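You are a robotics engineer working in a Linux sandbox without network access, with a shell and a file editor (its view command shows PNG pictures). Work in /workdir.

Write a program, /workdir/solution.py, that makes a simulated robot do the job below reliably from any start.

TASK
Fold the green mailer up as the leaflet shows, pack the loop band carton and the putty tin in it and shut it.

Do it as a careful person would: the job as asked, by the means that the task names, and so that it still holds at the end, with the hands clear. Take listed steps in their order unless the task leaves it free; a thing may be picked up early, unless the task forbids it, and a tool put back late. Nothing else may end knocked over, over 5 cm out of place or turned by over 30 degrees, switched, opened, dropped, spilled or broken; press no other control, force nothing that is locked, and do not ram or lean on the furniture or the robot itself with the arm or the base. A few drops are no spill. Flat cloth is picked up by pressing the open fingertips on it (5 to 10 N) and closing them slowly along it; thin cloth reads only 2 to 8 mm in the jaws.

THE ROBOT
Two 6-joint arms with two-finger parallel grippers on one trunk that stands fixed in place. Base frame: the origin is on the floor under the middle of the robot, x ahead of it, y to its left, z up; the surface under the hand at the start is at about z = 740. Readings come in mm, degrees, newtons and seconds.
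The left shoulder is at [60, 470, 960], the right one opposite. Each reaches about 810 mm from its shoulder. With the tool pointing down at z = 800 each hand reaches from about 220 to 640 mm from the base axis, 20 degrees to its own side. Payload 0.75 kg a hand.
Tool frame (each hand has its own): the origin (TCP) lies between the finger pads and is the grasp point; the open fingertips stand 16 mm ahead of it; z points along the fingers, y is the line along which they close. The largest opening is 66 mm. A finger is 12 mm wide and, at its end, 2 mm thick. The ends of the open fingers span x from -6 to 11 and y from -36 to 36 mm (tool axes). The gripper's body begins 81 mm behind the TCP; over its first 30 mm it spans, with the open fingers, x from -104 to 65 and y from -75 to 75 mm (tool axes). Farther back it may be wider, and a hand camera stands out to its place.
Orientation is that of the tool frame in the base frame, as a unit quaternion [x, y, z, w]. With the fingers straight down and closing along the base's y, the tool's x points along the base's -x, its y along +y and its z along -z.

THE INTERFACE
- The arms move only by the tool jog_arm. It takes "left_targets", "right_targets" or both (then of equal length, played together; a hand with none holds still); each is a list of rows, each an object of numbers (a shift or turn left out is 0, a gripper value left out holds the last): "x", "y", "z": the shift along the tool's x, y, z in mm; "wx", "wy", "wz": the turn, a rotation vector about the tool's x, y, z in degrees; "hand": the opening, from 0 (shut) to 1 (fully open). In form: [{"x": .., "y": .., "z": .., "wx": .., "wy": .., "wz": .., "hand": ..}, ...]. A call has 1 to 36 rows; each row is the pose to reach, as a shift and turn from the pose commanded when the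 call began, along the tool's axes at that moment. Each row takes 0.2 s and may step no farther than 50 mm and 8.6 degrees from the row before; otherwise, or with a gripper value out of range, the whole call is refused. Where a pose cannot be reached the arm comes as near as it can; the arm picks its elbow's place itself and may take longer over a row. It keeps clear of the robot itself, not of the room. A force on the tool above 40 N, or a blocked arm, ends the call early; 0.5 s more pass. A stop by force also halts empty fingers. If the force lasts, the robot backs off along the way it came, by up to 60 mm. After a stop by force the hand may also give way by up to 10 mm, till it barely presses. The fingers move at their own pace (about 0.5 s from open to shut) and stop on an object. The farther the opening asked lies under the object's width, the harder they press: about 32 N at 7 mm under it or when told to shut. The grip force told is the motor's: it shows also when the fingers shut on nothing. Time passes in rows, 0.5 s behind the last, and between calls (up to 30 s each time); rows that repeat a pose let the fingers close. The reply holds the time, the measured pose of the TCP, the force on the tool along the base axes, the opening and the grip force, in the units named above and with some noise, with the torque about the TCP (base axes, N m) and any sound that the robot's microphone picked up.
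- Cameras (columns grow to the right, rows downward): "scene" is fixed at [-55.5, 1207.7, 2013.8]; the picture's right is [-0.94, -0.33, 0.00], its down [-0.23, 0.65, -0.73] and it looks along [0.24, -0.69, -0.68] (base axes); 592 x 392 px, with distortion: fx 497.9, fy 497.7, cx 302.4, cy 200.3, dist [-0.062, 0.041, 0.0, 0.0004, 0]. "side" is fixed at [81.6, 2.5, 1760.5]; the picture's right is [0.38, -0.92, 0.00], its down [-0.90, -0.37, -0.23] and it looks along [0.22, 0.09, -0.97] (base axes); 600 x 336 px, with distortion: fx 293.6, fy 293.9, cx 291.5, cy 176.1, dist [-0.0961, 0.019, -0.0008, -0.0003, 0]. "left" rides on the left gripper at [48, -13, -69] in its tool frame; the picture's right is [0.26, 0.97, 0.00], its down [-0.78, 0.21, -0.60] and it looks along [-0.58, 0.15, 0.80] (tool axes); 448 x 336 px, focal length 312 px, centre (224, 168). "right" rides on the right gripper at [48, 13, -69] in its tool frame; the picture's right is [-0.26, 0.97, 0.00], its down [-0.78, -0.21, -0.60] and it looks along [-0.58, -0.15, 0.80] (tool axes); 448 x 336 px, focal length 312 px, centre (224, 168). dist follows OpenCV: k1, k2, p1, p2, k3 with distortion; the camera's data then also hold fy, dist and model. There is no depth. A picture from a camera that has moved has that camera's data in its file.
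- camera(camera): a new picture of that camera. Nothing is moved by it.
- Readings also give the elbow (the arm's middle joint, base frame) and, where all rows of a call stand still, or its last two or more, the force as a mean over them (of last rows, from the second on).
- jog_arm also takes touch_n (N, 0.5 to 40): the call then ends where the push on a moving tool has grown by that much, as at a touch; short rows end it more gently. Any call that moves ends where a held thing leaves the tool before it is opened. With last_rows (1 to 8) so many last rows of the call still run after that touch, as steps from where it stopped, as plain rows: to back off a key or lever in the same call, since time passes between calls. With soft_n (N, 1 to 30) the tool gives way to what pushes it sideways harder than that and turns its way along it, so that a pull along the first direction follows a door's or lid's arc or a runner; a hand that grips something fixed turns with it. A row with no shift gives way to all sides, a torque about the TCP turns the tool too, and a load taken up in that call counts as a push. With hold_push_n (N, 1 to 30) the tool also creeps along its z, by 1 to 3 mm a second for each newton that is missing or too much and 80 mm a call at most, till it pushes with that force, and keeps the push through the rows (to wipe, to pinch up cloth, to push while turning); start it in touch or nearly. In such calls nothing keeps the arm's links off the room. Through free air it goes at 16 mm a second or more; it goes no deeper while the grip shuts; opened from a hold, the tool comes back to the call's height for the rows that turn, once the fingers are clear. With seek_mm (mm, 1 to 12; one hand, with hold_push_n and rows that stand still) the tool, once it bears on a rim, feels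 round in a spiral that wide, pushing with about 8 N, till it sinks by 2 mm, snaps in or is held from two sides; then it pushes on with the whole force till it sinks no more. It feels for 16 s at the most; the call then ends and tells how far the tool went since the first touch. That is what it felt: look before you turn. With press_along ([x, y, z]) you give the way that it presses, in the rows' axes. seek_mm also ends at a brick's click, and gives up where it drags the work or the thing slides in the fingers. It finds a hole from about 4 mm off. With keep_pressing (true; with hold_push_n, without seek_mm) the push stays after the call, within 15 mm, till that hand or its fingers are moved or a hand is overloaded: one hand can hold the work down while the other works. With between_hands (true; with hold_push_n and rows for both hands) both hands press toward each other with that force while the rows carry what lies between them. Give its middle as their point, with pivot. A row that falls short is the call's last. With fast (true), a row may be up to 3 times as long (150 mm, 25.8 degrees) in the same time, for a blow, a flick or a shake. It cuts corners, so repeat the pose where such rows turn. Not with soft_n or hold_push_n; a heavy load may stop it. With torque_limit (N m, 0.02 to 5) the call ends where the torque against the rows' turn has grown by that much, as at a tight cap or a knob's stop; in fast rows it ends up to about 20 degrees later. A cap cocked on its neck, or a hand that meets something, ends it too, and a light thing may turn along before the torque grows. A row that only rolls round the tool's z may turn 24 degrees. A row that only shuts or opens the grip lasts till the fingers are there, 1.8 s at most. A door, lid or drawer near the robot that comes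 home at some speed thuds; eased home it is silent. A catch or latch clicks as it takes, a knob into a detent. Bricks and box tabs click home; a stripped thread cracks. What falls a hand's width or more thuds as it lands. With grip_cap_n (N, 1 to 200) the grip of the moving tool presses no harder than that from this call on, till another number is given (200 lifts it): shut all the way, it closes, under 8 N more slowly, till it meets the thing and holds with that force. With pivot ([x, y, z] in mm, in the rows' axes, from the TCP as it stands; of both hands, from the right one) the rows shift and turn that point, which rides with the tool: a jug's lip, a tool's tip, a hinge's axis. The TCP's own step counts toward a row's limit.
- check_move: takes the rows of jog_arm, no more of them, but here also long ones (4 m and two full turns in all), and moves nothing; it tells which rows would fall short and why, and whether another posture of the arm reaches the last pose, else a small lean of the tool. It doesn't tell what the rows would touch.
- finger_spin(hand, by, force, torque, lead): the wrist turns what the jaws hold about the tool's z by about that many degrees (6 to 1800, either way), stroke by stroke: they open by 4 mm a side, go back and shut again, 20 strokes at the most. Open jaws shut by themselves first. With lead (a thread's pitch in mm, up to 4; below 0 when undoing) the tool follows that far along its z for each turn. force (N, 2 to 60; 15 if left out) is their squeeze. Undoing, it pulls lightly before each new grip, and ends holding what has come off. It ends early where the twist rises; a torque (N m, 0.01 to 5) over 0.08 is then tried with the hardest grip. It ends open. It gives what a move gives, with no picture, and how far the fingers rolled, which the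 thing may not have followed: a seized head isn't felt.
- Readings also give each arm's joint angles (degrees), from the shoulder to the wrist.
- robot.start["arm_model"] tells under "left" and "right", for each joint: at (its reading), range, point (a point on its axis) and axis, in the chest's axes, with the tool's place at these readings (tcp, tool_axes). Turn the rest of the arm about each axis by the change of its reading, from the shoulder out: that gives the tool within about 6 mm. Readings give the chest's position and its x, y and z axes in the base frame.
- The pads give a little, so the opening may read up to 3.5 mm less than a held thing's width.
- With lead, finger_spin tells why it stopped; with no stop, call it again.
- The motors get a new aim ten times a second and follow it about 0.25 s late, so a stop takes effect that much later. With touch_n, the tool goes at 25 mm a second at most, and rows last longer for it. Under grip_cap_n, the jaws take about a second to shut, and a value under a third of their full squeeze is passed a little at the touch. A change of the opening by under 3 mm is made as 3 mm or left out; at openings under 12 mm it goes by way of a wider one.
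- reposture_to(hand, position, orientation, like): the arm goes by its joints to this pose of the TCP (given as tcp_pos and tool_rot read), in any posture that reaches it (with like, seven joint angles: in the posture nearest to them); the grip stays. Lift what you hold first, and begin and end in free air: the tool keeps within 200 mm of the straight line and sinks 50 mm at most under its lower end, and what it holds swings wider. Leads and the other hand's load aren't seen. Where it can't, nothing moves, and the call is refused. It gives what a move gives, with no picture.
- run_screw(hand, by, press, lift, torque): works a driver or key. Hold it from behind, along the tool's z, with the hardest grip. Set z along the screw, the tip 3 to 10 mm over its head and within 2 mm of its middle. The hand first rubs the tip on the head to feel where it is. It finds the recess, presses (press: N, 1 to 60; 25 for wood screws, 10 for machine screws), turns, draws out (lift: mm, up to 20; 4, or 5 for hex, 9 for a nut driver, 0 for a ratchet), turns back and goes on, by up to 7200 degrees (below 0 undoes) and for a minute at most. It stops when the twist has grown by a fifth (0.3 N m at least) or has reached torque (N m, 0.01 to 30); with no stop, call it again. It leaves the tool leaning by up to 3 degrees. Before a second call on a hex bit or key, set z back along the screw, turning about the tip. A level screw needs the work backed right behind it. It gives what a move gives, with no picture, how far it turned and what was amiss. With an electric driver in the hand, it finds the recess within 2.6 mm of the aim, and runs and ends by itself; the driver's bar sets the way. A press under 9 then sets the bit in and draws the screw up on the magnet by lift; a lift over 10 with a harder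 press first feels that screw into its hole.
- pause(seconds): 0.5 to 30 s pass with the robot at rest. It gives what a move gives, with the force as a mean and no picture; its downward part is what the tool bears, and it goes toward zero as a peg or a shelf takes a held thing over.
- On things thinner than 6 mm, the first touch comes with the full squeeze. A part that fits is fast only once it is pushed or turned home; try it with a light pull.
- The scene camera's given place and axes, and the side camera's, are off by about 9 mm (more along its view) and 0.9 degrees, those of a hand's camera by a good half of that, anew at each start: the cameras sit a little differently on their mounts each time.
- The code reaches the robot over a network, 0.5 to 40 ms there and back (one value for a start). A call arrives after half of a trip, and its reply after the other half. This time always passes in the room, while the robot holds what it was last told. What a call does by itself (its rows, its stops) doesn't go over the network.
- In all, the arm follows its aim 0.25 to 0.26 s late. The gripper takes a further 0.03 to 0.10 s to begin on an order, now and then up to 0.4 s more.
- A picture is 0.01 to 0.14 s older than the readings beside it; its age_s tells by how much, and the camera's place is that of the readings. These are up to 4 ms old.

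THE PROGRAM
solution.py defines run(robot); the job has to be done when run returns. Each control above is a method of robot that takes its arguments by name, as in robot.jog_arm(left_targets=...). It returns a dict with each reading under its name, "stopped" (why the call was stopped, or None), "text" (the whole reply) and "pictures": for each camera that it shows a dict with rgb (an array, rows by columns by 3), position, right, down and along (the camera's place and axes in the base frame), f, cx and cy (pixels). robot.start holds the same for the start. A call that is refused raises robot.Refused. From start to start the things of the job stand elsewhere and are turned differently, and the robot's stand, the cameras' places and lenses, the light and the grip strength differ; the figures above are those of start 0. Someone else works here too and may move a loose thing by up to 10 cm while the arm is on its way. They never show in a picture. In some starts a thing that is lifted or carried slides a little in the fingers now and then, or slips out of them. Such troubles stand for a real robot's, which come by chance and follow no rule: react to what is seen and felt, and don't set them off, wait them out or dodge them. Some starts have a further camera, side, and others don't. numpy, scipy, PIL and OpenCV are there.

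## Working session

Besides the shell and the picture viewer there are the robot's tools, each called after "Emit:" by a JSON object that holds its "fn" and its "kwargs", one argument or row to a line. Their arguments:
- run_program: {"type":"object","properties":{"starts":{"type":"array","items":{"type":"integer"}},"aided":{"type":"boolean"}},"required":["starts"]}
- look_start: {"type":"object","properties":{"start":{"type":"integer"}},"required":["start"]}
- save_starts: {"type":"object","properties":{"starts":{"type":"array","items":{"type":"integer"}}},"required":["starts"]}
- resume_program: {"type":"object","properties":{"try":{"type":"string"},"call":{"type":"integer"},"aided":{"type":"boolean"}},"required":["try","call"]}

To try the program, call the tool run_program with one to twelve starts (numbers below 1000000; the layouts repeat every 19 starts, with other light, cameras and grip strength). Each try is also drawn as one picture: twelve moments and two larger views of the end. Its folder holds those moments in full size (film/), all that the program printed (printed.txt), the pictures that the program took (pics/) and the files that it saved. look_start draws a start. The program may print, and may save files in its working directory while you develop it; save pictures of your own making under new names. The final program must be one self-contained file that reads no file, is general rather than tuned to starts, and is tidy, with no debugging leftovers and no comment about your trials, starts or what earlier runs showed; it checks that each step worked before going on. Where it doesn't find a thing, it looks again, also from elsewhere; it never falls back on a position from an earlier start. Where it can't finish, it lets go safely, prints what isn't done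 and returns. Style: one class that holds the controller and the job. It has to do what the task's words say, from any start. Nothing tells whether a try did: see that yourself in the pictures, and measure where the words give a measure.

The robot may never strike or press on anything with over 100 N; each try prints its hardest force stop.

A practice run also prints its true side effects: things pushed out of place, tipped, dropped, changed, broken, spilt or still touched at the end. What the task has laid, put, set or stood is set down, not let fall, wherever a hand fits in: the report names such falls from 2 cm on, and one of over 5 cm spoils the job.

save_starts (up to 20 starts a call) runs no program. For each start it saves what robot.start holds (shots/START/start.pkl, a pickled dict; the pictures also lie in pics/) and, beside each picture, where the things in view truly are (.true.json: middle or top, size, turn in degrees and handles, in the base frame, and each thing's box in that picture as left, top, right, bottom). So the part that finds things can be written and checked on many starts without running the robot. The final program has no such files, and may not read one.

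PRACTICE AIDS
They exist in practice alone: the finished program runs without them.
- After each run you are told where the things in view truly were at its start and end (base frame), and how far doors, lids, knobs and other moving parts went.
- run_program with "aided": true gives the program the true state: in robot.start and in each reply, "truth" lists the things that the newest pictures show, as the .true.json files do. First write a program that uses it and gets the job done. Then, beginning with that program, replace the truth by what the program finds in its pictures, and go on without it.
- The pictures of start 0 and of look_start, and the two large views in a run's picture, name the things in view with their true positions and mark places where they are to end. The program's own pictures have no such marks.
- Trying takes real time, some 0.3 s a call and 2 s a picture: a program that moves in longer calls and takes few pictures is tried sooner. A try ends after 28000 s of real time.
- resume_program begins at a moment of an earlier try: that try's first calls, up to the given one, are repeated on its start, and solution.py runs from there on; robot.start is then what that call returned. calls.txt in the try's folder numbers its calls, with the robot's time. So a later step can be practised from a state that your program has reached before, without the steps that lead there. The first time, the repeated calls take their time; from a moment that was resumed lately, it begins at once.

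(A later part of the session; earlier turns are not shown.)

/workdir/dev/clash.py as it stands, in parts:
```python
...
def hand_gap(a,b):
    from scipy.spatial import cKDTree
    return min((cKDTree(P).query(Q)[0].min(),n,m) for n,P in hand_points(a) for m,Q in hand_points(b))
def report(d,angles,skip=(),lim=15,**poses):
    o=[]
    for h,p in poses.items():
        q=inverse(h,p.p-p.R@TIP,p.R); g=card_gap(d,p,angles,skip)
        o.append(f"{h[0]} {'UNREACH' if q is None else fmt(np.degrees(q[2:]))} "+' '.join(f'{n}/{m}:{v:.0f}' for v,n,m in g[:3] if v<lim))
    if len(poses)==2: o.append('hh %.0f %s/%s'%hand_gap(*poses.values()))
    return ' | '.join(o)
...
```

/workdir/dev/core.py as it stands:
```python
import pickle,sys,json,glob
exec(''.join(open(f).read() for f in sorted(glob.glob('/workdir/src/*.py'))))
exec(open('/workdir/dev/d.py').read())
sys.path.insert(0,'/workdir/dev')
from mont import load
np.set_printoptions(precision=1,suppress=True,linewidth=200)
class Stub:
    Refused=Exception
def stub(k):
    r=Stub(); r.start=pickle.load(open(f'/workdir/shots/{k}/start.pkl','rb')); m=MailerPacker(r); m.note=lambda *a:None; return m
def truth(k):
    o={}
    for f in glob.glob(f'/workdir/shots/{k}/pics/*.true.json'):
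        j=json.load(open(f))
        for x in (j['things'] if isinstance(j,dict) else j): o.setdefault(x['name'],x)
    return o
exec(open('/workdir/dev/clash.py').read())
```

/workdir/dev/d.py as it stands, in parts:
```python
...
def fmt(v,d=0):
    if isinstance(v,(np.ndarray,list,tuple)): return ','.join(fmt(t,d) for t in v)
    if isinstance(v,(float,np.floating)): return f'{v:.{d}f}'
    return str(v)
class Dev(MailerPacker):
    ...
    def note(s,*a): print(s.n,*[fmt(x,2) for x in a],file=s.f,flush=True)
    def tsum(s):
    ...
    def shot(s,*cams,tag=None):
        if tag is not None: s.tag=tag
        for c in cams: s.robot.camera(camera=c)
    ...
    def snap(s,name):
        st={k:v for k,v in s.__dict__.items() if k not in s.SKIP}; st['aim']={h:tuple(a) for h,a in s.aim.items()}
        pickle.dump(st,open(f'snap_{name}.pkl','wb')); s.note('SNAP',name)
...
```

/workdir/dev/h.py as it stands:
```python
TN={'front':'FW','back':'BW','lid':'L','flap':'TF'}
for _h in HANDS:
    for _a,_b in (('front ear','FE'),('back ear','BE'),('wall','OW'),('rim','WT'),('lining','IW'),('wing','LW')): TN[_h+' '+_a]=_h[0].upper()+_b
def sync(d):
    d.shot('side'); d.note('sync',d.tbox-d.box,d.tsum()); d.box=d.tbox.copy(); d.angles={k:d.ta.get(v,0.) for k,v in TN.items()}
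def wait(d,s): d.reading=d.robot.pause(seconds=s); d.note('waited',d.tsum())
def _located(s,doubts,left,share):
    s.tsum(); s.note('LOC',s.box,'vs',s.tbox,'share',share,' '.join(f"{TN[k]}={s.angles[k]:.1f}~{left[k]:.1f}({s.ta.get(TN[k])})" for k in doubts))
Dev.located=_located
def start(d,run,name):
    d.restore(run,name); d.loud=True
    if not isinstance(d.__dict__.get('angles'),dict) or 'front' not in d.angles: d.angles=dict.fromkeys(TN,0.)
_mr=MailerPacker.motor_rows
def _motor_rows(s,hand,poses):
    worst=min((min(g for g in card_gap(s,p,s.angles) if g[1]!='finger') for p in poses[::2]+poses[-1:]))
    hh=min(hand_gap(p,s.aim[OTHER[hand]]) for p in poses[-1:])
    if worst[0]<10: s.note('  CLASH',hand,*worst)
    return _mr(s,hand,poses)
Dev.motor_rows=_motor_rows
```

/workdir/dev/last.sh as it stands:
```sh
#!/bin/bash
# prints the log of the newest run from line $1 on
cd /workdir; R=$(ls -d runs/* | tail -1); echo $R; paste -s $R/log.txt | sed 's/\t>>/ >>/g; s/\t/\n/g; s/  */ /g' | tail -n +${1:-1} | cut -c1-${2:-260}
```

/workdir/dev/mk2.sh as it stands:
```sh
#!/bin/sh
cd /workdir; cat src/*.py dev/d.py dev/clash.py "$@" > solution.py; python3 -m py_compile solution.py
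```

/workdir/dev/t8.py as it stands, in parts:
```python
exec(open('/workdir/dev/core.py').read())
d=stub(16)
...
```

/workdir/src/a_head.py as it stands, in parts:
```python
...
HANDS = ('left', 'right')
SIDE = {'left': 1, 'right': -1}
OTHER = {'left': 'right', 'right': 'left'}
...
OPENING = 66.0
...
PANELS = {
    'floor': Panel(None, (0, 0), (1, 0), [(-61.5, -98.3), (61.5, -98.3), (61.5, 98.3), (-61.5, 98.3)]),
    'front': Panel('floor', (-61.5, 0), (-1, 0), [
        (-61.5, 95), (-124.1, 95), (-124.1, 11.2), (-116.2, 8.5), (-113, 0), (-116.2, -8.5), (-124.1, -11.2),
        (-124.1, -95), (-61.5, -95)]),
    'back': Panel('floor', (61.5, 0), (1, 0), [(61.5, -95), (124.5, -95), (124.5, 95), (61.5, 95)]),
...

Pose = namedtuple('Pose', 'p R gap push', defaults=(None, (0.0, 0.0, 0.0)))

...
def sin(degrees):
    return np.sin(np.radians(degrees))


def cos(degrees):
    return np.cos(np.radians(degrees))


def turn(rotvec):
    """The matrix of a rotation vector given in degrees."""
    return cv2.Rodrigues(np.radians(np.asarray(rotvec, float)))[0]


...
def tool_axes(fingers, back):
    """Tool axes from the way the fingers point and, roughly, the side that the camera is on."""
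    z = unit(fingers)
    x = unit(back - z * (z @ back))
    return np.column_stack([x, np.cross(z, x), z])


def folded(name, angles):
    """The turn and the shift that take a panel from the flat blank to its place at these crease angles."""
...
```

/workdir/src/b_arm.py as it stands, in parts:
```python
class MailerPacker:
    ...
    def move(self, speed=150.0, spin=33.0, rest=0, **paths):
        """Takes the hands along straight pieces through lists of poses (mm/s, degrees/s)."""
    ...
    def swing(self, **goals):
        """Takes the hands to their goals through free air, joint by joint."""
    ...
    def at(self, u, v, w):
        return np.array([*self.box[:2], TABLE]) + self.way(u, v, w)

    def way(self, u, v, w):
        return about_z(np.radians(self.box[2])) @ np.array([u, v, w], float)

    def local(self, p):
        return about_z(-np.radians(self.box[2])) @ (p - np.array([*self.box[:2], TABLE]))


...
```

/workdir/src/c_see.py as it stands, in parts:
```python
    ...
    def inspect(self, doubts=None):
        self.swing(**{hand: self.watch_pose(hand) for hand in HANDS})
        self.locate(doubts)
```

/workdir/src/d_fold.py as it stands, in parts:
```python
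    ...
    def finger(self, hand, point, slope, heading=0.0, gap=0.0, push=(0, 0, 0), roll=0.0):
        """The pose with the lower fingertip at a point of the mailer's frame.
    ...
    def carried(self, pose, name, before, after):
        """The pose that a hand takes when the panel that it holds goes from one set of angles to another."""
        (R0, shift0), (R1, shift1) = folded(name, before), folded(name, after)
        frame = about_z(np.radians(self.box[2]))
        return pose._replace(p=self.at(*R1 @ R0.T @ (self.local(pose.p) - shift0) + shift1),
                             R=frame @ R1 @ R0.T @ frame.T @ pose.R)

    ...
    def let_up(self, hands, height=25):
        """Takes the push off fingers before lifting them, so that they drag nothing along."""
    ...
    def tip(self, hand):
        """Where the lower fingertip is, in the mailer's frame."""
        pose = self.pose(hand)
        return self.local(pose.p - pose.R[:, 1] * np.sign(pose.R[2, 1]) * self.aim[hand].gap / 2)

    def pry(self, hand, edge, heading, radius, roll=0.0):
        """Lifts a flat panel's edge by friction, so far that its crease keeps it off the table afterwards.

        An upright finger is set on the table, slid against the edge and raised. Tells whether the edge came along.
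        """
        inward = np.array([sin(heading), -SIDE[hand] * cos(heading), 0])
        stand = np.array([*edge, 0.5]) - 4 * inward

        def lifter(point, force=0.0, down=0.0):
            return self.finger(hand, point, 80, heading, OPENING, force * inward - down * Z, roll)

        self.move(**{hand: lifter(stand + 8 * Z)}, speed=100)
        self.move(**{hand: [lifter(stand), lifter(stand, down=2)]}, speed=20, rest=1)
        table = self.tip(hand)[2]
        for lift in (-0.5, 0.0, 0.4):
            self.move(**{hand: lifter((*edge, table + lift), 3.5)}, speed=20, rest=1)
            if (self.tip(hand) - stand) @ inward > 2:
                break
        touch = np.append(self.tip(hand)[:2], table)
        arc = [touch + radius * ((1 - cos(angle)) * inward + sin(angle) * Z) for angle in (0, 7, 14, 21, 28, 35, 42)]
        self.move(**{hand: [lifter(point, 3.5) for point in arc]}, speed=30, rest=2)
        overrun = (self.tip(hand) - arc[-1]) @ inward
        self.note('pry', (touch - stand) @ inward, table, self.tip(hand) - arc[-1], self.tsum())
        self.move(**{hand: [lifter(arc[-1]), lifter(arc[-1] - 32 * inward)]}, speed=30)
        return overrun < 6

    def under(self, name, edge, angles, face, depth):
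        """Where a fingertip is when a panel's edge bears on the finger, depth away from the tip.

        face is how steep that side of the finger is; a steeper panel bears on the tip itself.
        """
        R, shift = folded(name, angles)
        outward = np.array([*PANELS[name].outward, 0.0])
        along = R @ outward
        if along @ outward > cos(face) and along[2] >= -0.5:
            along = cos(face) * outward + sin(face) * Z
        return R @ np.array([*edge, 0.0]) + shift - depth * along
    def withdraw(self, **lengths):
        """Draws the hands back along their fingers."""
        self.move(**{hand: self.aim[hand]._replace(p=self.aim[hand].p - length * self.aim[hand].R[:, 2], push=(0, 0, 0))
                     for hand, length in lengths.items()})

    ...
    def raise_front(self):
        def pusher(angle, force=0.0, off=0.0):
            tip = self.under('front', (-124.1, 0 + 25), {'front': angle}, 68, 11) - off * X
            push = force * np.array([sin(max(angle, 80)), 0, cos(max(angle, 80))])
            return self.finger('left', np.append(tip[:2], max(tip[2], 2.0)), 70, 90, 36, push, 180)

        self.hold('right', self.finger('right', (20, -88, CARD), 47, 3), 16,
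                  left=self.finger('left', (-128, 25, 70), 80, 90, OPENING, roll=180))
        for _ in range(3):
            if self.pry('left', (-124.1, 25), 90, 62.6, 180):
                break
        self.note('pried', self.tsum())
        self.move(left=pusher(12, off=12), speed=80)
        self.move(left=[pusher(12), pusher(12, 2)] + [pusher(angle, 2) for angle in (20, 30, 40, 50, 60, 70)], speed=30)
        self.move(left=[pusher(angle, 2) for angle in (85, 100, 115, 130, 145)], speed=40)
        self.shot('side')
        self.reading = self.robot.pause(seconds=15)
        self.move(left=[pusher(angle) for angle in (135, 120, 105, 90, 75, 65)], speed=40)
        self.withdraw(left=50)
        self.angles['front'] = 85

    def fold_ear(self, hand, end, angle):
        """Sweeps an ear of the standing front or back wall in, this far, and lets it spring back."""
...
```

```bash
cd /workdir; bash dev/last.sh 2 200 | grep -v CLASH
```

```text
runs/036_start16
110 s80 F4 p0: a0 0.0 w0 0.6 in 5.0,-0.2 a 0.0 | -0.1:0.1 1.6:1.5 2.6:2.4 3.9:3.9 4.3:4.5 6.1:5.8 10.0:0.4 13.6:0.4 res 0.40 390.00,1.00,-1.00
116 s80 F4 p0: a0 0.4 w0 1.5 in 4.2,-0.6 a 0.8 | 1.0:2.2 1.2:2.3 res 1.20 390.00,1.00,-1.00
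128 s72 F4 p0: a0 1.2 w0 0.9 in 4.2,-0.1 a 1.1 | 0.9:2.1 2.1:3.2 2.8:3.9 3.6:4.7 4.6:5.7 6.3:7.3 7.9:9.0 9.6:10.5 res 0.00 390.00,1.00,-1.00
134 s80 F4 p0: a0 0.0 w0 0.6 in 4.2,0.0 a 0.0 | 0.2:0.1 1.4:1.2 res 1.20 390.00,1.00,-1.00
146 s76 F4 p0: a0 1.2 w0 0.6 in 4.6,0.2 a 1.2 | 2.4:3.6 2.6:3.7 2.9:3.9 3.5:4.6 4.8:5.9 6.3:7.3 7.6:8.8 9.0:10.0 res 0.00 390.00,1.00,-1.00
155 s72 F4 p1: a0 0.0 w0 0.9 in 4.5,0.3 a 0.0 | 0.8:0.5 2.6:2.3 5.0:4.7 5.6:5.3 8.7:0.8 res 0.70 391.00,1.00,-1.00
166 s72 F6 p0: a0 0.7 w0 1.1 in 4.9,-0.2 a 0.5 | 1.8:2.4 2.4:2.9 3.4:4.1 4.2:4.7 5.1:5.5 7.0:7.0 10.3:0.4 res 0.40 392.00,1.00,-2.00
178 s80 F6 p0: a0 0.4 w0 1.1 in 4.2,0.4 a 1.0 | 1.0:1.6 1.7:2.4 2.4:3.2 3.6:4.4 5.3:5.8 5.8:6.4 7.2:7.7 9.3:9.8 res 0.00 392.00,1.00,-2.00
184 s72 F4 p0: a0 0.0 w0 0.7 in 4.3,0.2 a 0.0 | 2.7:2.4 12.5:0.2 res 0.20 393.00,1.00,-2.00
```

```bash
cd /workdir
grep -h -E "IW|WT" runs/031_start16/log.txt | cut -c1-220 | sed 's/ e .* g[0-9]* / /' | head -30
```

```text
93  l -141,161,201  @389,0,742 y-1 t0 LLW:13.2 RFE:1.3 RLW:1 RWT:0.6
94 cam left  @389,0,742 y-1 t0 LLW:13.2 RFE:1.3 RLW:1 RWT:0.6
95 cam right  @389,0,742 y-1 t0 LLW:13.2 RFE:1.3 RLW:1 RWT:0.6
97  l -95,78,14  @389,0,742 y-1 t0 BW:78.9 L:5.2 LBE:-1.2 RBE:-1.2 RFE:1.3 RWT:0.6
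98  l -95,78,6  @389,0,742 y-1 t0 BW:78.9 L:5.2 LBE:-1.2 RBE:-1.2 RFE:1.3 RWT:0.6
99  r -30,10,11  @389,0,742 y-1 t0 BW:78.9 L:5.2 LBE:-1.2 RBE:-1.2 RFE:1.3 RWT:0.6
100  r -30,10,4  @389,0,741 y-1 t0 BW:78.9 L:5.2 LBE:-1.2 RBE:-1.2 RFE:1.3 RWT:0.6
101  r -34,10,4  @385,0,741 y-1 t0 BW:78.1 L:5.2 LBE:-1.2 RBE:-1.2 RFE:1.2 RWT:0.6
102  l -93,78,6  @385,0,741 y-1 t0 BW:78.1 L:5.3 LBE:-1.2 RBE:-1.2 RFE:1.2 RWT:0.6
103  l -93,78,12  @385,0,741 y-1 t0 BW:78.1 FW:2.7 L:5.3 LBE:-1.2 RBE:-1.2 RFE:1.2 RWT:0.6
104  l -91,78,22  @385,1,741 y-2 t0 BW:77.7 FW:0.6 L:5.3 LBE:-1.2 RBE:-1.2 RFE:1.2 RWT:0.6
105  l -86,78,35  @384,1,741 y-1 t0 BW:77.5 FW:0.6 L:5.3 LBE:-1.2 RBE:-1.2 RFE:1.2 RWT:0.6
108  l -102,78,48  @383,1,741 y-1 t0 BW:77.5 FW:0.6 L:5.3 LBE:-1.2 RBE:-1.2 RFE:1.2 RWT:0.6
111  l -143,158,201  @383,1,741 y-1 t0 FW:0.6 LLW:13.2 RBE:-1.2 RFE:1.2 RLW:1 RWT:0.6
112 cam left  @383,1,741 y-1 t0 FW:0.6 LLW:13.2 RBE:-1.2 RFE:1.2 RLW:1 RWT:0.6
113 cam right  @383,1,741 y-1 t0 FW:0.6 LLW:13.2 RBE:-1.2 RFE:1.2 RLW:1 RWT:0.6
115  l -95,78,14  @383,1,741 y-1 t0 BW:77.5 FW:0.6 L:5.3 LBE:-1.2 RBE:-1.2 RFE:1.2 RWT:0.6
116  l -95,78,6  @383,1,741 y-1 t0 BW:77.5 FW:0.6 L:5.3 LBE:-1.2 RBE:-1.2 RFE:1.2 RWT:0.6
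117  r -30,10,11  @383,1,741 y-1 t0 BW:77.5 FW:0.6 L:5.3 LBE:-1.2 RBE:-1.2 RFE:1.2 RWT:0.6
118  r -30,10,4  @384,1,741 y-1 t0 BW:77.5 FW:0.6 L:5.3 LBE:-1.2 RBE:-1.2 RFE:1.2 RWT:0.6
119  r -34,10,4  @379,1,741 y-1 t0 BW:77.4 L:5.3 LBE:-1.2 RBE:-1.2 RFE:1.2 RWT:0.6
120  l -93,78,6  @379,1,741 y-1 t0 BW:77.4 L:5.3 LBE:-1.2 RBE:-1.2 RFE:1.2 RWT:0.6
121  l -93,78,12  @379,1,741 y-2 t0 BW:77.3 FW:2.9 L:5.3 LBE:-1.2 RBE:-1.2 RFE:1.1 RWT:0.6
122  l -91,78,22  @379,1,741 y-2 t0 BW:76.8 L:5.3 LBE:-1.2 RBE:-1.2 RFE:1.1 RWT:0.6
123  l -86,78,35  @378,2,741 y-2 t0 BW:76.7 L:5.3 LBE:-1.2 RBE:-1.2 RFE:1.1 RWT:0.6
126  l -102,78,48  @378,2,741 y-2 t0 BW:76.7 L:5.3 LBE:-1.2 RBE:-1.2 RFE:1.1 RWT:0.6
129  l -142,158,201  @378,2,741 y-2 t0 LLW:13.2 RBE:-1.2 RFE:1.1 RLW:1 RWT:0.6
130 cam left  @378,2,741 y-2 t0 LLW:13.2 RBE:-1.2 RFE:1.1 RLW:1 RWT:0.6
131 cam right  @378,2,741 y-2 t0 LLW:13.2 RBE:-1.2 RFE:1.1 RLW:1 RWT:0.6
133  l -95,78,14  @378,2,741 y-2 t0 BW:76.7 L:5.3 LBE:-1.2 RBE:-1.2 RFE:1.1 RWT:0.6
```

```bash
cd /workdir; for r in 025 026 027 028; do echo $r; grep -h -oE "[LR](OW|WT|IW):[0-9.-]+( |$)" runs/${r}_start16/log.txt | awk -F: '{ if ($2+0>3) printf "%s", $0 }' | cut -c1-400; echo; done
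```

```text
025

026
ROW:3.1 

027

028
LIW:7.3 LWT:7.3LIW:12.3 LWT:12.4LIW:25.3 LWT:14.9LIW:26.7 LWT:14.9LIW:8.2 LIW:8.2 LIW:8.2 LIW:8.2 LIW:8.2 LIW:8.2 ROW:3.1 RIW:4.1 ROW:4.6 RWT:4.5RIW:7.5 ROW:5 RWT:7.9RIW:20.1 RWT:22RIW:18.8 RWT:20.9RIW:5.5 RWT:6.3RIW:5.5 RWT:6.3RIW:5.5 RWT:6.3RIW:5.5 RWT:6.3RIW:5.5 RWT:6.3LIW:8.2 RIW:5.5 RWT:6.3
```

```bash
cd /workdir; python3 - <<'EOF'
s=open('/workdir/src/d_fold.py').read()
a=s.index('    def pry(self'); b=s.index('    def under(self')
s=s[:a]+'''    def pry(self, hand, edge, heading, radius, roll=0.0):
        """Lifts a flat panel's edge so far that its crease keeps it off the table; tells whether it came along.

        An upright finger is set on the table, slid against the edge and raised a little. That leaves
        a chink under the edge, which the finger, now leaning back, catches for the second lift.
        """
        helper, held = OTHER[hand], self.aim[OTHER[hand]]
        inward = np.array([sin(heading), -SIDE[hand] * cos(heading), 0])
        stand = np.array([*edge, 0.5]) - 4 * inward

        def lifter(point, slope, force=0.0, down=0.0):
            return self.finger(hand, point, slope, heading, OPENING, force * inward - down * Z, roll)

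        def meet_edge(slope):
            self.move(**{hand: [lifter(stand + 4 * Z, slope), lifter(stand, slope), lifter(stand, slope, down=2)]},
                      speed=30, rest=1)
            table = self.tip(hand)[2]
            for lift in (-0.5, 0.0, 0.4):
                self.move(**{hand: lifter((*edge, table + lift), slope, 4)}, speed=20, rest=1)
                if (self.tip(hand) - stand) @ inward > 2:
                    break
            return np.append(self.tip(hand)[:2], table)

        self.move(**{hand: lifter(stand + 8 * Z, 80)}, speed=100)
        touch = meet_edge(80)
        for height in np.arange(3, 7.1):
            self.move(**{hand: lifter(touch + height * Z, 80, 4)}, speed=20)
            if self.tip(hand)[2] > touch[2] + 1.5 + radius / 150:
                break
        self.move(**{hand: [lifter(touch + 2.5 * Z, 80)] * 2 + [lifter(stand + 2.5 * Z, 80)]}, speed=10)
        self.note('chink', height, self.tsum())
        touch = meet_edge(72)
        arc = [touch + radius * ((1 - cos(angle)) * inward + sin(angle) * Z) for angle in (0, 7, 14, 21, 28, 35, 42)]
        self.move(**{hand: [lifter(point, 72, force) for point, force in zip(arc, (5.5, 5.5, 5.5, 5, 4, 3.5, 3))],
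                     helper: held._replace(push=held.push - self.way(*2.5 * inward))}, speed=30, rest=2)
        overrun = (self.tip(hand) - arc[-1]) @ inward
        self.note('pry', (touch - stand) @ inward, self.tip(hand) - arc[-1], self.tsum())
        self.move(**{hand: [lifter(arc[-1], 72), lifter(arc[-1] - 32 * inward, 72)], helper: held}, speed=30)
        return overrun < 5

'''+s[b:]
s=s.replace("(-124.1, 0 + 25)","(-124.1, -20)").replace("(-128, 25, 70)","(-128, -20, 70)").replace("(-124.1, 25)","(-124.1, -20)")
open('/workdir/src/d_fold.py','w').write(s)
EOF
cat > dev/e24.py <<'EOF'
def main(d):
    start(d,'030_start16','back'); d.loud=False; d.inspect({'back':10,'lid':10,'left wing':10})
    d.raise_front(); d.note(d.tsum()); d.snap('front0')
    if d.ta['FW']<40: return
    d.fold_ear('left','front',140); d.fold_ear('left','back',140); d.let_up(['right'],70)
    d.inspect({'front':15,'left front ear':20,'left back ear':20}); d.snap('ears'); d.shot('scene')
EOF
sh dev/mk2.sh dev/h.py dev/e24.py; echo ok
```

```text
ok
```

Emit:
{"fn": "resume_program", "kwargs": {
  "try": "030_start16",
  "call": 92,
  "aided": true
}}

```text
start 16: the program ran to its end; ended at 258 s after 42 calls; force stops 0; side effects: none; picture: runs/037_start16/film.png
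truly, at the start (base frame, mm): green mailer middle [311.0, -11.0, 741.0], turned -88.0 degrees; loop band carton middle [234.0, 358.0, 749.0], turned -5.0 degrees; green mailer inside top [315.0, -11.0, 743.0], turned -88.0 degrees; putty tin middle [430.0, -255.0, 749.0], turned 87.0 degrees; green mailer right outer wall middle [314.0, -141.0, 741.0], turned to 0.0 degrees (shut 90.0, open 0.0); green mailer right back ear middle [406.0, -131.0, 741.0], turned to 0.0 degrees (shut 90.0, open 0.0); green mailer right wall top middle [315.0, -176.0, 741.0], turned to 0.0 degrees (shut 90.0, open 0.0); green mailer back wall middle [404.0, -8.0, 741.0], turned to -0.0 degrees (shut 90.0, open 0.0); green mailer right inner wall middle [316.0, -210.0, 741.0], turned to 0.0 degrees (shut 90.0, open 0.0); green mailer right front ear middle [222.0, -136.0, 741.0], turned to -0.0 degrees (shut 90.0, open 0.0); green mailer front wall middle [218.0, -13.0, 741.0], turned to 0.0 degrees (shut 90.0, open 0.0); green mailer left outer wall middle [307.0, 119.0, 741.0], turned to 0.0 degrees (shut 90.0, open 0.0); green mailer left wall top middle [306.0, 154.0, 741.0], turned to 0.0 degrees (shut 90.0, open 0.0); green mailer left back ear middle [399.0, 114.0, 741.0], turned to 0.0 degrees (shut 90.0, open 0.0); green mailer left inner wall middle [305.0, 188.0, 741.0], turned to 0.0 degrees (shut 90.0, open 0.0); green mailer right lid wing middle [499.0, -116.0, 741.0], turned to 0.0 degrees (shut 90.0, open 0.0)
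truly, at the end (base frame, mm): green mailer middle [396.0, 2.0, 741.0], turned -93.0 degrees; loop band carton middle [234.0, 358.0, 749.0], turned -5.0 degrees; green mailer inside top [400.0, 2.0, 743.0], turned -93.0 degrees; putty tin middle [431.0, -259.0, 749.0], turned 88.0 degrees; green mailer right front ear middle [320.0, -116.0, 771.0], turned to -1.0 degrees (shut 90.0, open 0.0); green mailer left front ear middle [360.0, 99.0, 777.0], turned to 89.5 degrees (shut 90.0, open 0.0); green mailer right lid wing middle [479.0, -113.0, 862.0], turned to 1.0 degrees (shut 90.0, open 0.0); green mailer front wall middle [328.0, 6.0, 772.0], turned to 77.0 degrees (shut 90.0, open 0.0); green mailer right wall top middle [386.0, -163.0, 742.0], turned to 0.5 degrees (shut 90.0, open 0.0); green mailer right inner wall middle [384.0, -197.0, 742.0], turned to -0.0 degrees (shut 90.0, open 0.0); green mailer right outer wall middle [388.0, -128.0, 742.0], turned to 0.4 degrees (shut 90.0, open 0.0); green mailer left lid wing middle [486.0, 107.0, 863.0], turned to 13.3 degrees (shut 90.0, open 0.0); green mailer left wall top middle [405.0, 166.0, 742.0], turned to -0.0 degrees (shut 90.0, open 0.0); green mailer left outer wall middle [403.0, 132.0, 742.0], turned to 0.0 degrees (shut 90.0, open 0.0); green mailer left inner wall middle [407.0, 201.0, 742.0], turned to -0.0 degrees (shut 90.0, open 0.0); green mailer left back ear middle [445.0, 100.0, 778.0], turned to 78.4 degrees (shut 90.0, open 0.0)
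truly, parts that move: green mailer right outer wall turns from 90 (shut) to 0 (open) degrees: 0 at the start, 0 to 2.1 on the way, 0.4 at the end; green mailer right back ear turns from 90 (shut) to 0 (open) degrees: 0 at the start, -1.2 to 0 on the way, -1.1 at the end; green mailer right wall top turns from 90 (shut) to 0 (open) degrees: 0 at the start, 0 to 0.6 on the way, 0.5 at the end; green mailer back wall turns from 90 (shut) to 0 (open) degrees: -0 at the start, -0 to 78.9 on the way, 74.3 at the end; green mailer right inner wall turns from 90 (shut) to 0 (open) degrees: 0 at the start, 0 to 0 on the way, -0 at the end; green mailer right front ear turns from 90 (shut) to 0 (open) degrees: -0 at the start, -4.1 to 1.3 on the way, -1 at the end; green mailer front wall turns from 90 (shut) to 0 (open) degrees: 0 at the start, 0 to 136.7 on the way, 77 at the end; green mailer left outer wall turns from 90 (shut) to 0 (open) degrees: 0 at the start, 0 to 0 on the way, 0 at the end
```

```bash
cd /workdir; bash dev/last.sh 2 200
```

```text
runs/037_start16
96 CLASH right 3.03 housing right wing
97 CLASH right 4.26 housing right wing
105 chink 5.00 @390,1,741 y-2 t0 BW:78.6 FW:1.3 L:5.2 RBE:-1.2 RFE:1.3 RLW:1 RWT:0.6
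107 CLASH right 5.76 housing right wing
108 pry 6.80 -4.75,2.61,-6.05 @394,1,745 y-3 t2 BW:78.2 FW:33 L:5.3 LBE:-1.2 RBE:-1.2 RFE:1.3 RLW:1 ROW:2.1 RWT:0.6
108 CLASH right 5.76 housing right wing
109 pried @394,1,741 y-3 t0 BW:78.1 FW:10.8 L:5.3 LBE:-1.2 RBE:-1.2 RFE:1.3 RLW:1 ROW:0.7 RWT:0.6
109 CLASH left -5.15 rail stand
111 l -114,-20,9 e 6.5,-0.7,8.9 F -2,3,-1 g36 @394,1,741 y-3 t0 BW:78.1 FW:10.8 L:5.3 LBE:-1.2 RBE:-1.2 RFE:1.3 RLW:1 ROW:0.7 RWT:0.6
111 CLASH left 4.46 rail stand
117 @395,1,741 y-3 t0 BW:78.1 FW:81.2 L:5.3 LFE:-1 RBE:-1.1 RFE:-1 RLW:1
117 SNAP front0
119 CLASH left 1.04 cam left front ear
121 held @395,1,741 y-3 t0 BW:78.1 FW:77.1 LBE:-1.1 LFE:150.2 RBE:-1.1 RFE:-1 RLW:1
121 CLASH left 1.17 cam left front ear
125 CLASH left 0.00 cam left front ear
127 held @395,1,741 y-3 t0 BW:74.3 FW:77.1 LBE:132.6 LFE:97.8 LLW:13.3 RBE:-1.1 RFE:-1
127 CLASH left 0.00 cam left front ear
129 CLASH right 2.78 housing right wing
133 LOC 401.30,5.79,-3.24 vs 396.00,2.00,-3.00 share 0.89 FW=76.6~0.3(77.0) BW=73.3~0.8(74.3) L=6.8~1.6(5.3) LFE=91.0~0.9(89.5) LBE=80.0~0.8(78.4) LLW=14.0~2.1(13.3)
133 SNAP ears
```

```bash
cd /workdir; cat >> src/d_fold.py <<'EOF'

    def clamp_pose(self, hand, angle, gap, back=0.0, push=(0, 0, 0)):
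        pose = self.finger(hand, (-61.5, 58 * SIDE[hand], 50), 50, roll=90, push=push)
        pose = self.carried(pose, 'front', {'front': 90}, {'front': angle})
        return pose._replace(p=pose.p - back * pose.R[:, 2], gap=gap)

    def clamp(self, hand, **others):
        """Takes the front wall by its top, stands it upright and presses the mailer down with it."""
        now = self.angles['front']
        self.swing(**{hand: self.clamp_pose(hand, now, 30, 80)}, **others)
        self.move(**{hand: self.clamp_pose(hand, now, 30)}, speed=80)
        self.move(**{hand: self.clamp_pose(hand, now, 0)}, rest=4)
        self.move(**{hand: [self.clamp_pose(hand, 87, 0), self.clamp_pose(hand, 87, 0, push=(0, 0, -12))]}, speed=30, rest=1)
        self.angles['front'] = 87

    def unclamp(self, hand):
        here = self.pose(hand)
        self.move(**{hand: [here._replace(gap=0.0)] * 2 + [here._replace(gap=30.0)]}, rest=3)
        self.withdraw(**{hand: 80})

    def roller(self, hand, wall, roll, slope, tilt, gap=0.0, force=0.0, off=0.0):
        """The pose with the inner fingertip on the lining, when the wall and the two creases of its top stand so."""
        side, name = SIDE[hand], hand + ' lining'
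        angles = {hand + ' wall': wall, hand + ' rim': roll / 2, name: roll / 2}
        tip = self.under(name, (-5, 228.5 * side), angles, slope + 22, min(22, 8 + (wall + roll) / 5)) + off * side * Y
        normal = folded(name, angles)[0][:, 2]
        R = turn(self.box[2] * Z) @ turn(-tilt * Y) @ turn((slope - 90) * side * X) @ tool_axes(-Z, -X)
        return Pose(self.at(*tip[:2], max(tip[2], 3.0)) + side * R[:, 1] * gap / 2, R, gap, self.way(*force * normal))

    def fold_side(self, hand):
        side = SIDE[hand]
        self.clamp(OTHER[hand], **{hand: self.finger(hand, (-10, 232 * side, 70), 80, 0, OPENING)})
        self.note('clamped', self.tsum())
        self.pry(hand, (-10, 228.5 * side), 0, 90)
        self.note('pried', self.tsum())
        self.move(**{hand: self.roller(hand, 4, 8, 45, 0, off=15)}, speed=80)
        for state in ROLL_PATH:
            self.move(**{hand: self.roller(hand, *state)}, speed=30)
            self.note('roll', state, self.tsum())
            self.shot('scene', hand)
EOF
cat >> src/a_head.py <<'EOF'
EOF
python3 - <<'EOF'
s=open('/workdir/src/a_head.py').read()
s=s.replace("Pose = namedtuple(","""ROLL_PATH = [(4, 8, 45, 0, 0, 0), (15, 18, 45, 0, 0, 1), (30, 28, 48, 0, 0, 1), (50, 38, 62, 0, 0, 1.5), (68, 50, 78, 12, 0, 2),
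             (82, 65, 86, 26, 0, 2), (89, 80, 90, 30, 0, 2.5), (89, 80, 90, 30, 56, 2.5), (90, 105, 90, 30, 52, 3),
             (90, 130, 90, 30, 36, 3), (90, 155, 90, 30, 22, 2), (90, 180, 90, 30, 0, 0)]

Pose = namedtuple(""")
open('/workdir/src/a_head.py','w').write(s)
EOF
cat > dev/t9.py <<'EOF'
exec(open('/workdir/dev/core.py').read())
d=stub(16); d.box=np.array([405.,0,0])
base={'back':88,'lid':3,'front':86,'left wing':10,**{f'{h} {e} ear':84 for h in HANDS for e in ('front','back')}}
for hand in HANDS:
  h=d.clamp_pose(OTHER[hand],87,0); print(report(d,base,('front',),lim=25,**{OTHER[hand]:h}))
  for st in ROLL_PATH:
    A={**base,hand+' wall':st[0],hand+' rim':st[1]/2,hand+' lining':st[1]/2}; p=d.roller(hand,*st)
    print(st,d.local(p.p),report(d,A,[hand+x for x in (' lining',' rim',' wall',' front ear',' back ear')],lim=20,**{hand:p}),fmt(hand_gap(p,h)))
  break
EOF
python3 dev/t9.py | cut -c1-200
```

```text
r 112,77,26,-114 finger/right front ear:9
(4, 8, 45, 0, 0, 0) [ -5.  223.2   8.4] l 118,78,44,-52 finger/table:14 296,finger,finger
(15, 18, 45, 0, 0, 1) [ -5.  211.1  38.8] l 118,74,45,-45  278,rail,housing
(30, 28, 48, 0, 0, 1) [ -5.  184.3  69.7] l 116,67,42,-31  241,rail,housing
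(50, 38, 62, 0, 0, 1.5) [ -5.  144.1  94.4] l 105,36,42,8  171,rail,housing
(68, 50, 78, 12, 0, 2) [ -5.  104.9 101.3] l 96,-1,42,46 housing/flap:15 99,rail,housing
(82, 65, 86, 26, 0, 2) [-5.  72.9 92.3] l 92,-29,43,75 housing/flap:16 53,rail,housing
(89, 80, 90, 30, 0, 2.5) [-5.  57.7 78.6] l 87,-36,47,83  30,rail,housing
(89, 80, 90, 30, 56, 2.5) [-5.  85.7 78.6] l 94,-38,44,84  58,rail,housing
(90, 105, 90, 30, 52, 3) [-5.  81.4 60.2] l 94,-39,42,86  58,rail,housing
(90, 130, 90, 30, 36, 3) [-5.  79.7 43.9] l 94,-41,41,88  65,rail,housing
(90, 155, 90, 30, 22, 2) [-5.  85.  31.9] l 95,-43,39,90 cam/front:17 cam/left wall:19 76,rail,housing
(90, 180, 90, 30, 0, 0) [-5.  89.9 26.2] l 96,-44,38,91 cam/front:12 cam/left front ear:15 cam/left rim:16 82,rail,finger
```

```bash
cd /workdir; tail -3 runs/037_start16/calls.txt | cut -c1-100; python3 - <<'EOF'
s=open('/workdir/src/a_head.py').read()
s=s.replace("(90, 180, 90, 30, 0, 0)]","(90, 180, 90, 30, 10, 0)]")
open('/workdir/src/a_head.py','w').write(s)
s=open('/workdir/src/d_fold.py').read()
s=s.replace("""            self.shot('scene', hand)
""","""            self.shot(hand, tag=str(state[:2]))
        self.move(**{hand: self.aim[hand]._replace(gap=0.0)}, rest=5)
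        self.note('pinched', self.tsum())
        self.move(**{hand: self.aim[hand]._replace(gap=30.0)}, rest=3)
        self.withdraw(**{hand: 80})
        self.unclamp(OTHER[hand])
        self.angles.update({hand + part: 90.0 for part in (' wall', ' rim', ' lining', ' front ear', ' back ear')})
""")
open('/workdir/src/d_fold.py','w').write(s)
s=open('/workdir/dev/h.py').read()
s+='''
_ts=Dev.tsum
def _tsum(s):
    t=_ts(s); return ' '.join(w for w in t.split() if ':' not in w or abs(float(w.split(':')[1]))>2)
Dev.tsum=_tsum
'''
open('/workdir/dev/h.py','w').write(s)
EOF
cat > dev/e26.py <<'EOF'
def main(d):
    start(d,'037_start16','ears'); d.loud=False
    d.fold_side('left'); d.inspect(); d.shot('scene')
EOF
sh dev/mk2.sh dev/h.py dev/e26.py; echo ok
```

```text
132 258.1 s camera
133 258.2 s camera
134 258.5 s camera
ok
```

Emit:
{"fn": "resume_program", "kwargs": {
  "try": "037_start16",
  "call": 133,
  "aided": true
}}

```text
start 16: the program ran to its end; ended at 312 s after 47 calls; force stops 0; side effects: none; picture: runs/038_start16/film.png
truly, at the start (base frame, mm): green mailer middle [311.0, -11.0, 741.0], turned -88.0 degrees; loop band carton middle [234.0, 358.0, 749.0], turned -5.0 degrees; green mailer inside top [315.0, -11.0, 743.0], turned -88.0 degrees; putty tin middle [430.0, -255.0, 749.0], turned 87.0 degrees; green mailer right outer wall middle [314.0, -141.0, 741.0], turned to 0.0 degrees (shut 90.0, open 0.0); green mailer right back ear middle [406.0, -131.0, 741.0], turned to 0.0 degrees (shut 90.0, open 0.0); green mailer right wall top middle [315.0, -176.0, 741.0], turned to 0.0 degrees (shut 90.0, open 0.0); green mailer back wall middle [404.0, -8.0, 741.0], turned to -0.0 degrees (shut 90.0, open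 0.0); green mailer right inner wall middle [316.0, -210.0, 741.0], turned to 0.0 degrees (shut 90.0, open 0.0); green mailer right front ear middle [222.0, -136.0, 741.0], turned to -0.0 degrees (shut 90.0, open 0.0); green mailer front wall middle [218.0, -13.0, 741.0], turned to 0.0 degrees (shut 90.0, open 0.0); green mailer left outer wall middle [307.0, 119.0, 741.0], turned to 0.0 degrees (shut 90.0, open 0.0); green mailer left wall top middle [306.0, 154.0, 741.0], turned to 0.0 degrees (shut 90.0, open 0.0); green mailer left back ear middle [399.0, 114.0, 741.0], turned to 0.0 degrees (shut 90.0, open 0.0); green mailer left inner wall middle [305.0, 188.0, 741.0], turned to 0.0 degrees (shut 90.0, open 0.0); green mailer right lid wing middle [499.0, -116.0, 741.0], turned to 0.0 degrees (shut 90.0, open 0.0)
truly, at the end (base frame, mm): green mailer middle [398.0, 3.0, 741.0], turned -94.0 degrees; loop band carton middle [234.0, 358.0, 749.0], turned -5.0 degrees; green mailer inside top [402.0, 3.0, 743.0], turned -94.0 degrees; putty tin middle [431.0, -259.0, 749.0], turned 88.0 degrees; green mailer right front ear middle [323.0, -114.0, 771.0], turned to -1.0 degrees (shut 90.0, open 0.0); green mailer left front ear middle [366.0, 101.0, 775.0], turned to 89.5 degrees (shut 90.0, open 0.0); green mailer right lid wing middle [479.0, -114.0, 862.0], turned to 0.9 degrees (shut 90.0, open 0.0); green mailer front wall middle [332.0, 8.0, 772.0], turned to 81.4 degrees (shut 90.0, open 0.0); green mailer right wall top middle [386.0, -162.0, 742.0], turned to 0.5 degrees (shut 90.0, open 0.0); green mailer right inner wall middle [384.0, -196.0, 743.0], turned to -0.1 degrees (shut 90.0, open 0.0); green mailer left lid wing middle [490.0, 106.0,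 863.0], turned to 13.3 degrees (shut 90.0, open 0.0); green mailer right outer wall middle [388.0, -127.0, 742.0], turned to 0.7 degrees (shut 90.0, open 0.0); green mailer left wall top middle [410.0, 167.0, 743.0], turned to 1.0 degrees (shut 90.0, open 0.0); green mailer left outer wall middle [407.0, 133.0, 742.0], turned to 1.3 degrees (shut 90.0, open 0.0); green mailer left inner wall middle [412.0, 202.0, 744.0], turned to -0.6 degrees (shut 90.0, open 0.0); green mailer left back ear middle [449.0, 100.0, 778.0], turned to 78.3 degrees (shut 90.0, open 0.0)
truly, parts that move: green mailer right outer wall turns from 90 (shut) to 0 (open) degrees: 0 at the start, 0 to 2.1 on the way, 0.7 at the end; green mailer right back ear turns from 90 (shut) to 0 (open) degrees: 0 at the start, -1.2 to 0 on the way, -1 at the end; green mailer right wall top turns from 90 (shut) to 0 (open) degrees: 0 at the start, 0 to 0.6 on the way, 0.5 at the end; green mailer back wall turns from 90 (shut) to 0 (open) degrees: -0 at the start, -0 to 78.9 on the way, 73.9 at the end; green mailer right inner wall turns from 90 (shut) to 0 (open) degrees: 0 at the start, -0.1 to 0 on the way, -0.1 at the end; green mailer right front ear turns from 90 (shut) to 0 (open) degrees: -0 at the start, -4.1 to 1.3 on the way, -1 at the end; green mailer front wall turns from 90 (shut) to 0 (open) degrees: 0 at the start, 0 to 136.7 on the way, 81.4 at the end; green mailer left outer wall turns from 90 (shut) to 0 (open) degrees: 0 at the start, 0 to 15.1 on the way, 1.3 at the end
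```

```bash
cd /workdir; bash dev/last.sh 1 200; python3 dev/mont.py 38 cam=left c=4 s=0.7
```

```text
runs/038_start16
137 clamped @396,3,742 y-4 t0 BW:74 FW:87.4 LBE:78.4 LFE:89.5 LLW:13.3
142 chink 3.00 @397,3,742 y-4 t0 BW:74 FW:87.8 LBE:78.3 LFE:89.5
145 pry 3.17 2.39,2.82,0.57 @398,2,742 y-4 t0 BW:74 FW:88.2 LBE:78.3 LFE:89.5 LIW:14.2 LLW:13.3 LOW:15.1 LWT:15.7
146 pried @398,2,742 y-4 t0 BW:74 FW:88.1 LBE:78.3 LFE:89.5 LLW:13.3
148 roll 4,8,45,0,0,0 @398,2,742 y-4 t0 BW:74 FW:88 LBE:78.3 LFE:89.5
150 roll 15,18,45,0,0,1 @398,2,742 y-4 t0 BW:74 FW:87.9 LBE:78.3 LFE:89.5
152 roll 30,28,48,0,0,1 @398,2,742 y-4 t0 BW:74 FW:87.9 LBE:78.3 LFE:89.5 LLW:13.3
154 roll 50,38,62,0,0,1.50 @398,2,742 y-4 t0 BW:74 FW:87.8 LBE:78.3 LFE:89.5 LLW:13.3
156 roll 68,50,78,12,0,2 @398,2,742 y-4 t0 FW:87.8 L:5.5 LBE:78.3 LFE:89.5 LLW:13.3
158 roll 82,65,86,26,0,2 @398,2,742 y-4 t0 BW:74 FW:87.8 L:5.5 LBE:78.3 LFE:89.5 LLW:13.3
160 roll 89,80,90,30,0,2.50 @398,2,742 y-4 t0 BW:74 FW:87.7 L:5.5 LBE:78.3 LFE:89.5 LLW:13.3
162 roll 89,80,90,30,56,2.50 @398,2,742 y-4 t0 BW:74 FW:87.7 L:5.5 LBE:78.3 LFE:89.5 LLW:13.3
164 roll 90,105,90,30,52,3 @398,2,742 y-4 t0 BW:74 FW:87.7 L:5.5 LBE:78.3 LFE:89.5 LLW:13.3
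166 roll 90,130,90,30,36,3 @398,3,742 y-4 t0 BW:74 FW:87.7 L:5.5 LBE:78.3 LFE:89.5 LLW:13.3
168 roll 90,155,90,30,22,2 @398,3,742 y-4 t0 BW:74 FW:87.7 LBE:78.3 LFE:89.6 LLW:13.3
170 roll 90,180,90,30,10,0 @398,3,742 y-4 t0 BW:74 FW:87.6 LBE:78.3 LFE:89.5 LLW:13.3
172 pinched @398,3,742 y-4 t0 BW:74 FW:87.6 LBE:78.3 LFE:90.1 LLW:13.3
179 LOC 404.06,6.28,-4.29 vs 398.00,3.00,-4.00 share 0.76 FW=80.4~0.3(81.4) BW=73.0~0.8(73.9) L=7.2~1.6(5.5) LFE=91.0~3.4(89.5) LBE=89.2~3.9(78.3) LOW=88.0~1.0(1.3) LWT=89.9~4.0(1.0) LIW=89.9~4.0(-0.6
(940, 1256, 3)
```

```bash
cd /workdir; python3 - <<'EOF'
s=open('/workdir/src/d_fold.py').read()
s=s.replace("def pry(self, hand, edge, heading, radius, roll=0.0):","def pry(self, hand, creases, edge, top, roll=0.0):")
s=s.replace("""        inward = np.array([sin(heading), -SIDE[hand] * cos(heading), 0])
        stand = np.array([*edge, 0.5]) - 4 * inward
""","""        inward = -np.array([*PANELS[creases[-1]].outward, 0.0])
        heading, stand = 90 * inward[0], np.array([*edge, 0.5]) - 4 * inward
""")
s=s.replace("touch[2] + 1.5 + radius / 150","touch[2] + 1 + len(creases)")
a=s.index("        arc = [touch + radius"); b=s.index("        return overrun < 5")
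s=s[:a]+"""        arc = []
        for bend in np.linspace(0, top, 7):
            R, shift = folded(creases[-1], dict.fromkeys(creases, bend))
            arc.append((touch + R @ [*edge, 0] + shift - [*edge, 0], max(72, 6 + bend * len(creases))))
        forces = np.array([5.5, 5.5, 5.5, 5, 4, 3.5, 3]) * (1.0 if len(creases) == 1 else 0.7)
        self.move(**{hand: [lifter(*stop, force) for stop, force in zip(arc, forces)],
                     helper: held._replace(push=held.push - self.way(*2.5 * inward))}, speed=30, rest=2)
        end, slope = arc[-1]
        overrun = (self.tip(hand) - end) @ inward
        self.note('pry', (touch - stand) @ inward, self.tip(hand) - end, self.tsum())
        away = [(point + (-2, 0, 0)[0] * inward, slope) for point, slope in arc[-1:3:-1]]
        self.move(**{hand: [lifter(*stop) for stop in away] + [lifter(np.append(stand[:2], away[-1][0][2]) - 10 * inward, 72)],
                     helper: held}, speed=30)
"""+s[b:]
s=s.replace("(-2, 0, 0)[0] * inward","-2 * inward").replace("point + -2 * inward","point - 2 * inward")
s=s.replace("self.pry('left', (-124.1, -20), 90, 62.6, 180)","self.pry('left', ['front'], (-124.1, -20), 45, 180)")
s=s.replace("self.pry(hand, (-10, 228.5 * side), 0, 90)","self.pry(hand, [hand + part for part in (' wall', ' rim', ' lining')], (-10, 228.5 * side), 27)")
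open('/workdir/src/d_fold.py','w').write(s)
EOF
sh dev/mk2.sh dev/h.py dev/e26.py; echo ok
```

```text
ok
```

Emit:
{"fn": "resume_program", "kwargs": {
  "try": "037_start16",
  "call": 133,
  "aided": true
}}

```text
start 16: the program ran to its end; ended at 318 s after 50 calls; force stops 0; side effects: none; picture: runs/039_start16/film.png
truly, at the start (base frame, mm): green mailer middle [311.0, -11.0, 741.0], turned -88.0 degrees; loop band carton middle [234.0, 358.0, 749.0], turned -5.0 degrees; green mailer inside top [315.0, -11.0, 743.0], turned -88.0 degrees; putty tin middle [430.0, -255.0, 749.0], turned 87.0 degrees; green mailer right outer wall middle [314.0, -141.0, 741.0], turned to 0.0 degrees (shut 90.0, open 0.0); green mailer right back ear middle [406.0, -131.0, 741.0], turned to 0.0 degrees (shut 90.0, open 0.0); green mailer right wall top middle [315.0, -176.0, 741.0], turned to 0.0 degrees (shut 90.0, open 0.0); green mailer back wall middle [404.0, -8.0, 741.0], turned to -0.0 degrees (shut 90.0, open 0.0); green mailer right inner wall middle [316.0, -210.0, 741.0], turned to 0.0 degrees (shut 90.0, open 0.0); green mailer right front ear middle [222.0, -136.0, 741.0], turned to -0.0 degrees (shut 90.0, open 0.0); green mailer front wall middle [218.0, -13.0, 741.0], turned to 0.0 degrees (shut 90.0, open 0.0); green mailer left outer wall middle [307.0, 119.0, 741.0], turned to 0.0 degrees (shut 90.0, open 0.0); green mailer left wall top middle [306.0, 154.0, 741.0], turned to 0.0 degrees (shut 90.0, open 0.0); green mailer left back ear middle [399.0, 114.0, 741.0], turned to 0.0 degrees (shut 90.0, open 0.0); green mailer left inner wall middle [305.0, 188.0, 741.0], turned to 0.0 degrees (shut 90.0, open 0.0); green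 mailer right lid wing middle [499.0, -116.0, 741.0], turned to 0.0 degrees (shut 90.0, open 0.0)
truly, at the end (base frame, mm): green mailer middle [397.0, 10.0, 741.0], turned -92.0 degrees; loop band carton middle [234.0, 358.0, 749.0], turned -5.0 degrees; green mailer inside top [401.0, 10.0, 743.0], turned -92.0 degrees; putty tin middle [431.0, -260.0, 749.0], turned 88.0 degrees; green mailer left inner wall middle [401.0, 126.0, 818.0], turned to 60.8 degrees (shut 90.0, open 0.0); green mailer right front ear middle [327.0, -110.0, 771.0], turned to -0.9 degrees (shut 90.0, open 0.0); green mailer left front ear middle [361.0, 106.0, 775.0], turned to 89.5 degrees (shut 90.0, open 0.0); green mailer left wall top middle [401.0, 149.0, 794.0], turned to 26.4 degrees (shut 90.0, open 0.0); green mailer left outer wall middle [401.0, 128.0, 766.0], turned to 51.0 degrees (shut 90.0, open 0.0); green mailer front wall middle [331.0, 12.0, 772.0], turned to 81.4 degrees (shut 90.0, open 0.0); green mailer left lid wing middle [488.0, 117.0, 862.0], turned to 13.3 degrees (shut 90.0, open 0.0); green mailer right lid wing middle [487.0, -103.0, 861.0], turned to 0.9 degrees (shut 90.0, open 0.0); green mailer right wall top middle [393.0, -155.0, 742.0], turned to 0.5 degrees (shut 90.0, open 0.0); green mailer left back ear middle [445.0, 109.0, 778.0], turned to 78.4 degrees (shut 90.0, open 0.0); green mailer right inner wall middle [392.0, -189.0, 743.0], turned to -0.1 degrees (shut 90.0, open 0.0); green mailer right outer wall middle [394.0, -120.0, 742.0], turned to 0.5 degrees (shut 90.0, open 0.0)
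truly, parts that move: green mailer right outer wall turns from 90 (shut) to 0 (open) degrees: 0 at the start, 0 to 0.8 on the way, 0.5 at the end; green mailer right back ear turns from 90 (shut) to 0 (open) degrees: 0 at the start, -1.1 to 0 on the way, -1 at the end; green mailer right wall top turns from 90 (shut) to 0 (open) degrees: 0 at the start, 0 to 0.5 on the way, 0.5 at the end; green mailer back wall turns from 90 (shut) to 0 (open) degrees: -0 at the start, -0 to 74.3 on the way, 72.3 at the end; green mailer right inner wall turns from 90 (shut) to 0 (open) degrees: 0 at the start, -0.1 to 0 on the way, -0.1 at the end; green mailer right front ear turns from 90 (shut) to 0 (open) degrees: -0 at the start, -1 to -0 on the way, -0.9 at the end; green mailer front wall turns from 90 (shut) to 0 (open) degrees: 0 at the start, 0 to 88.3 on the way, 81.4 at the end; green mailer left outer wall turns from 90 (shut) to 0 (open) degrees: 0 at the start, 0 to 91 on the way, 51 at the end
```

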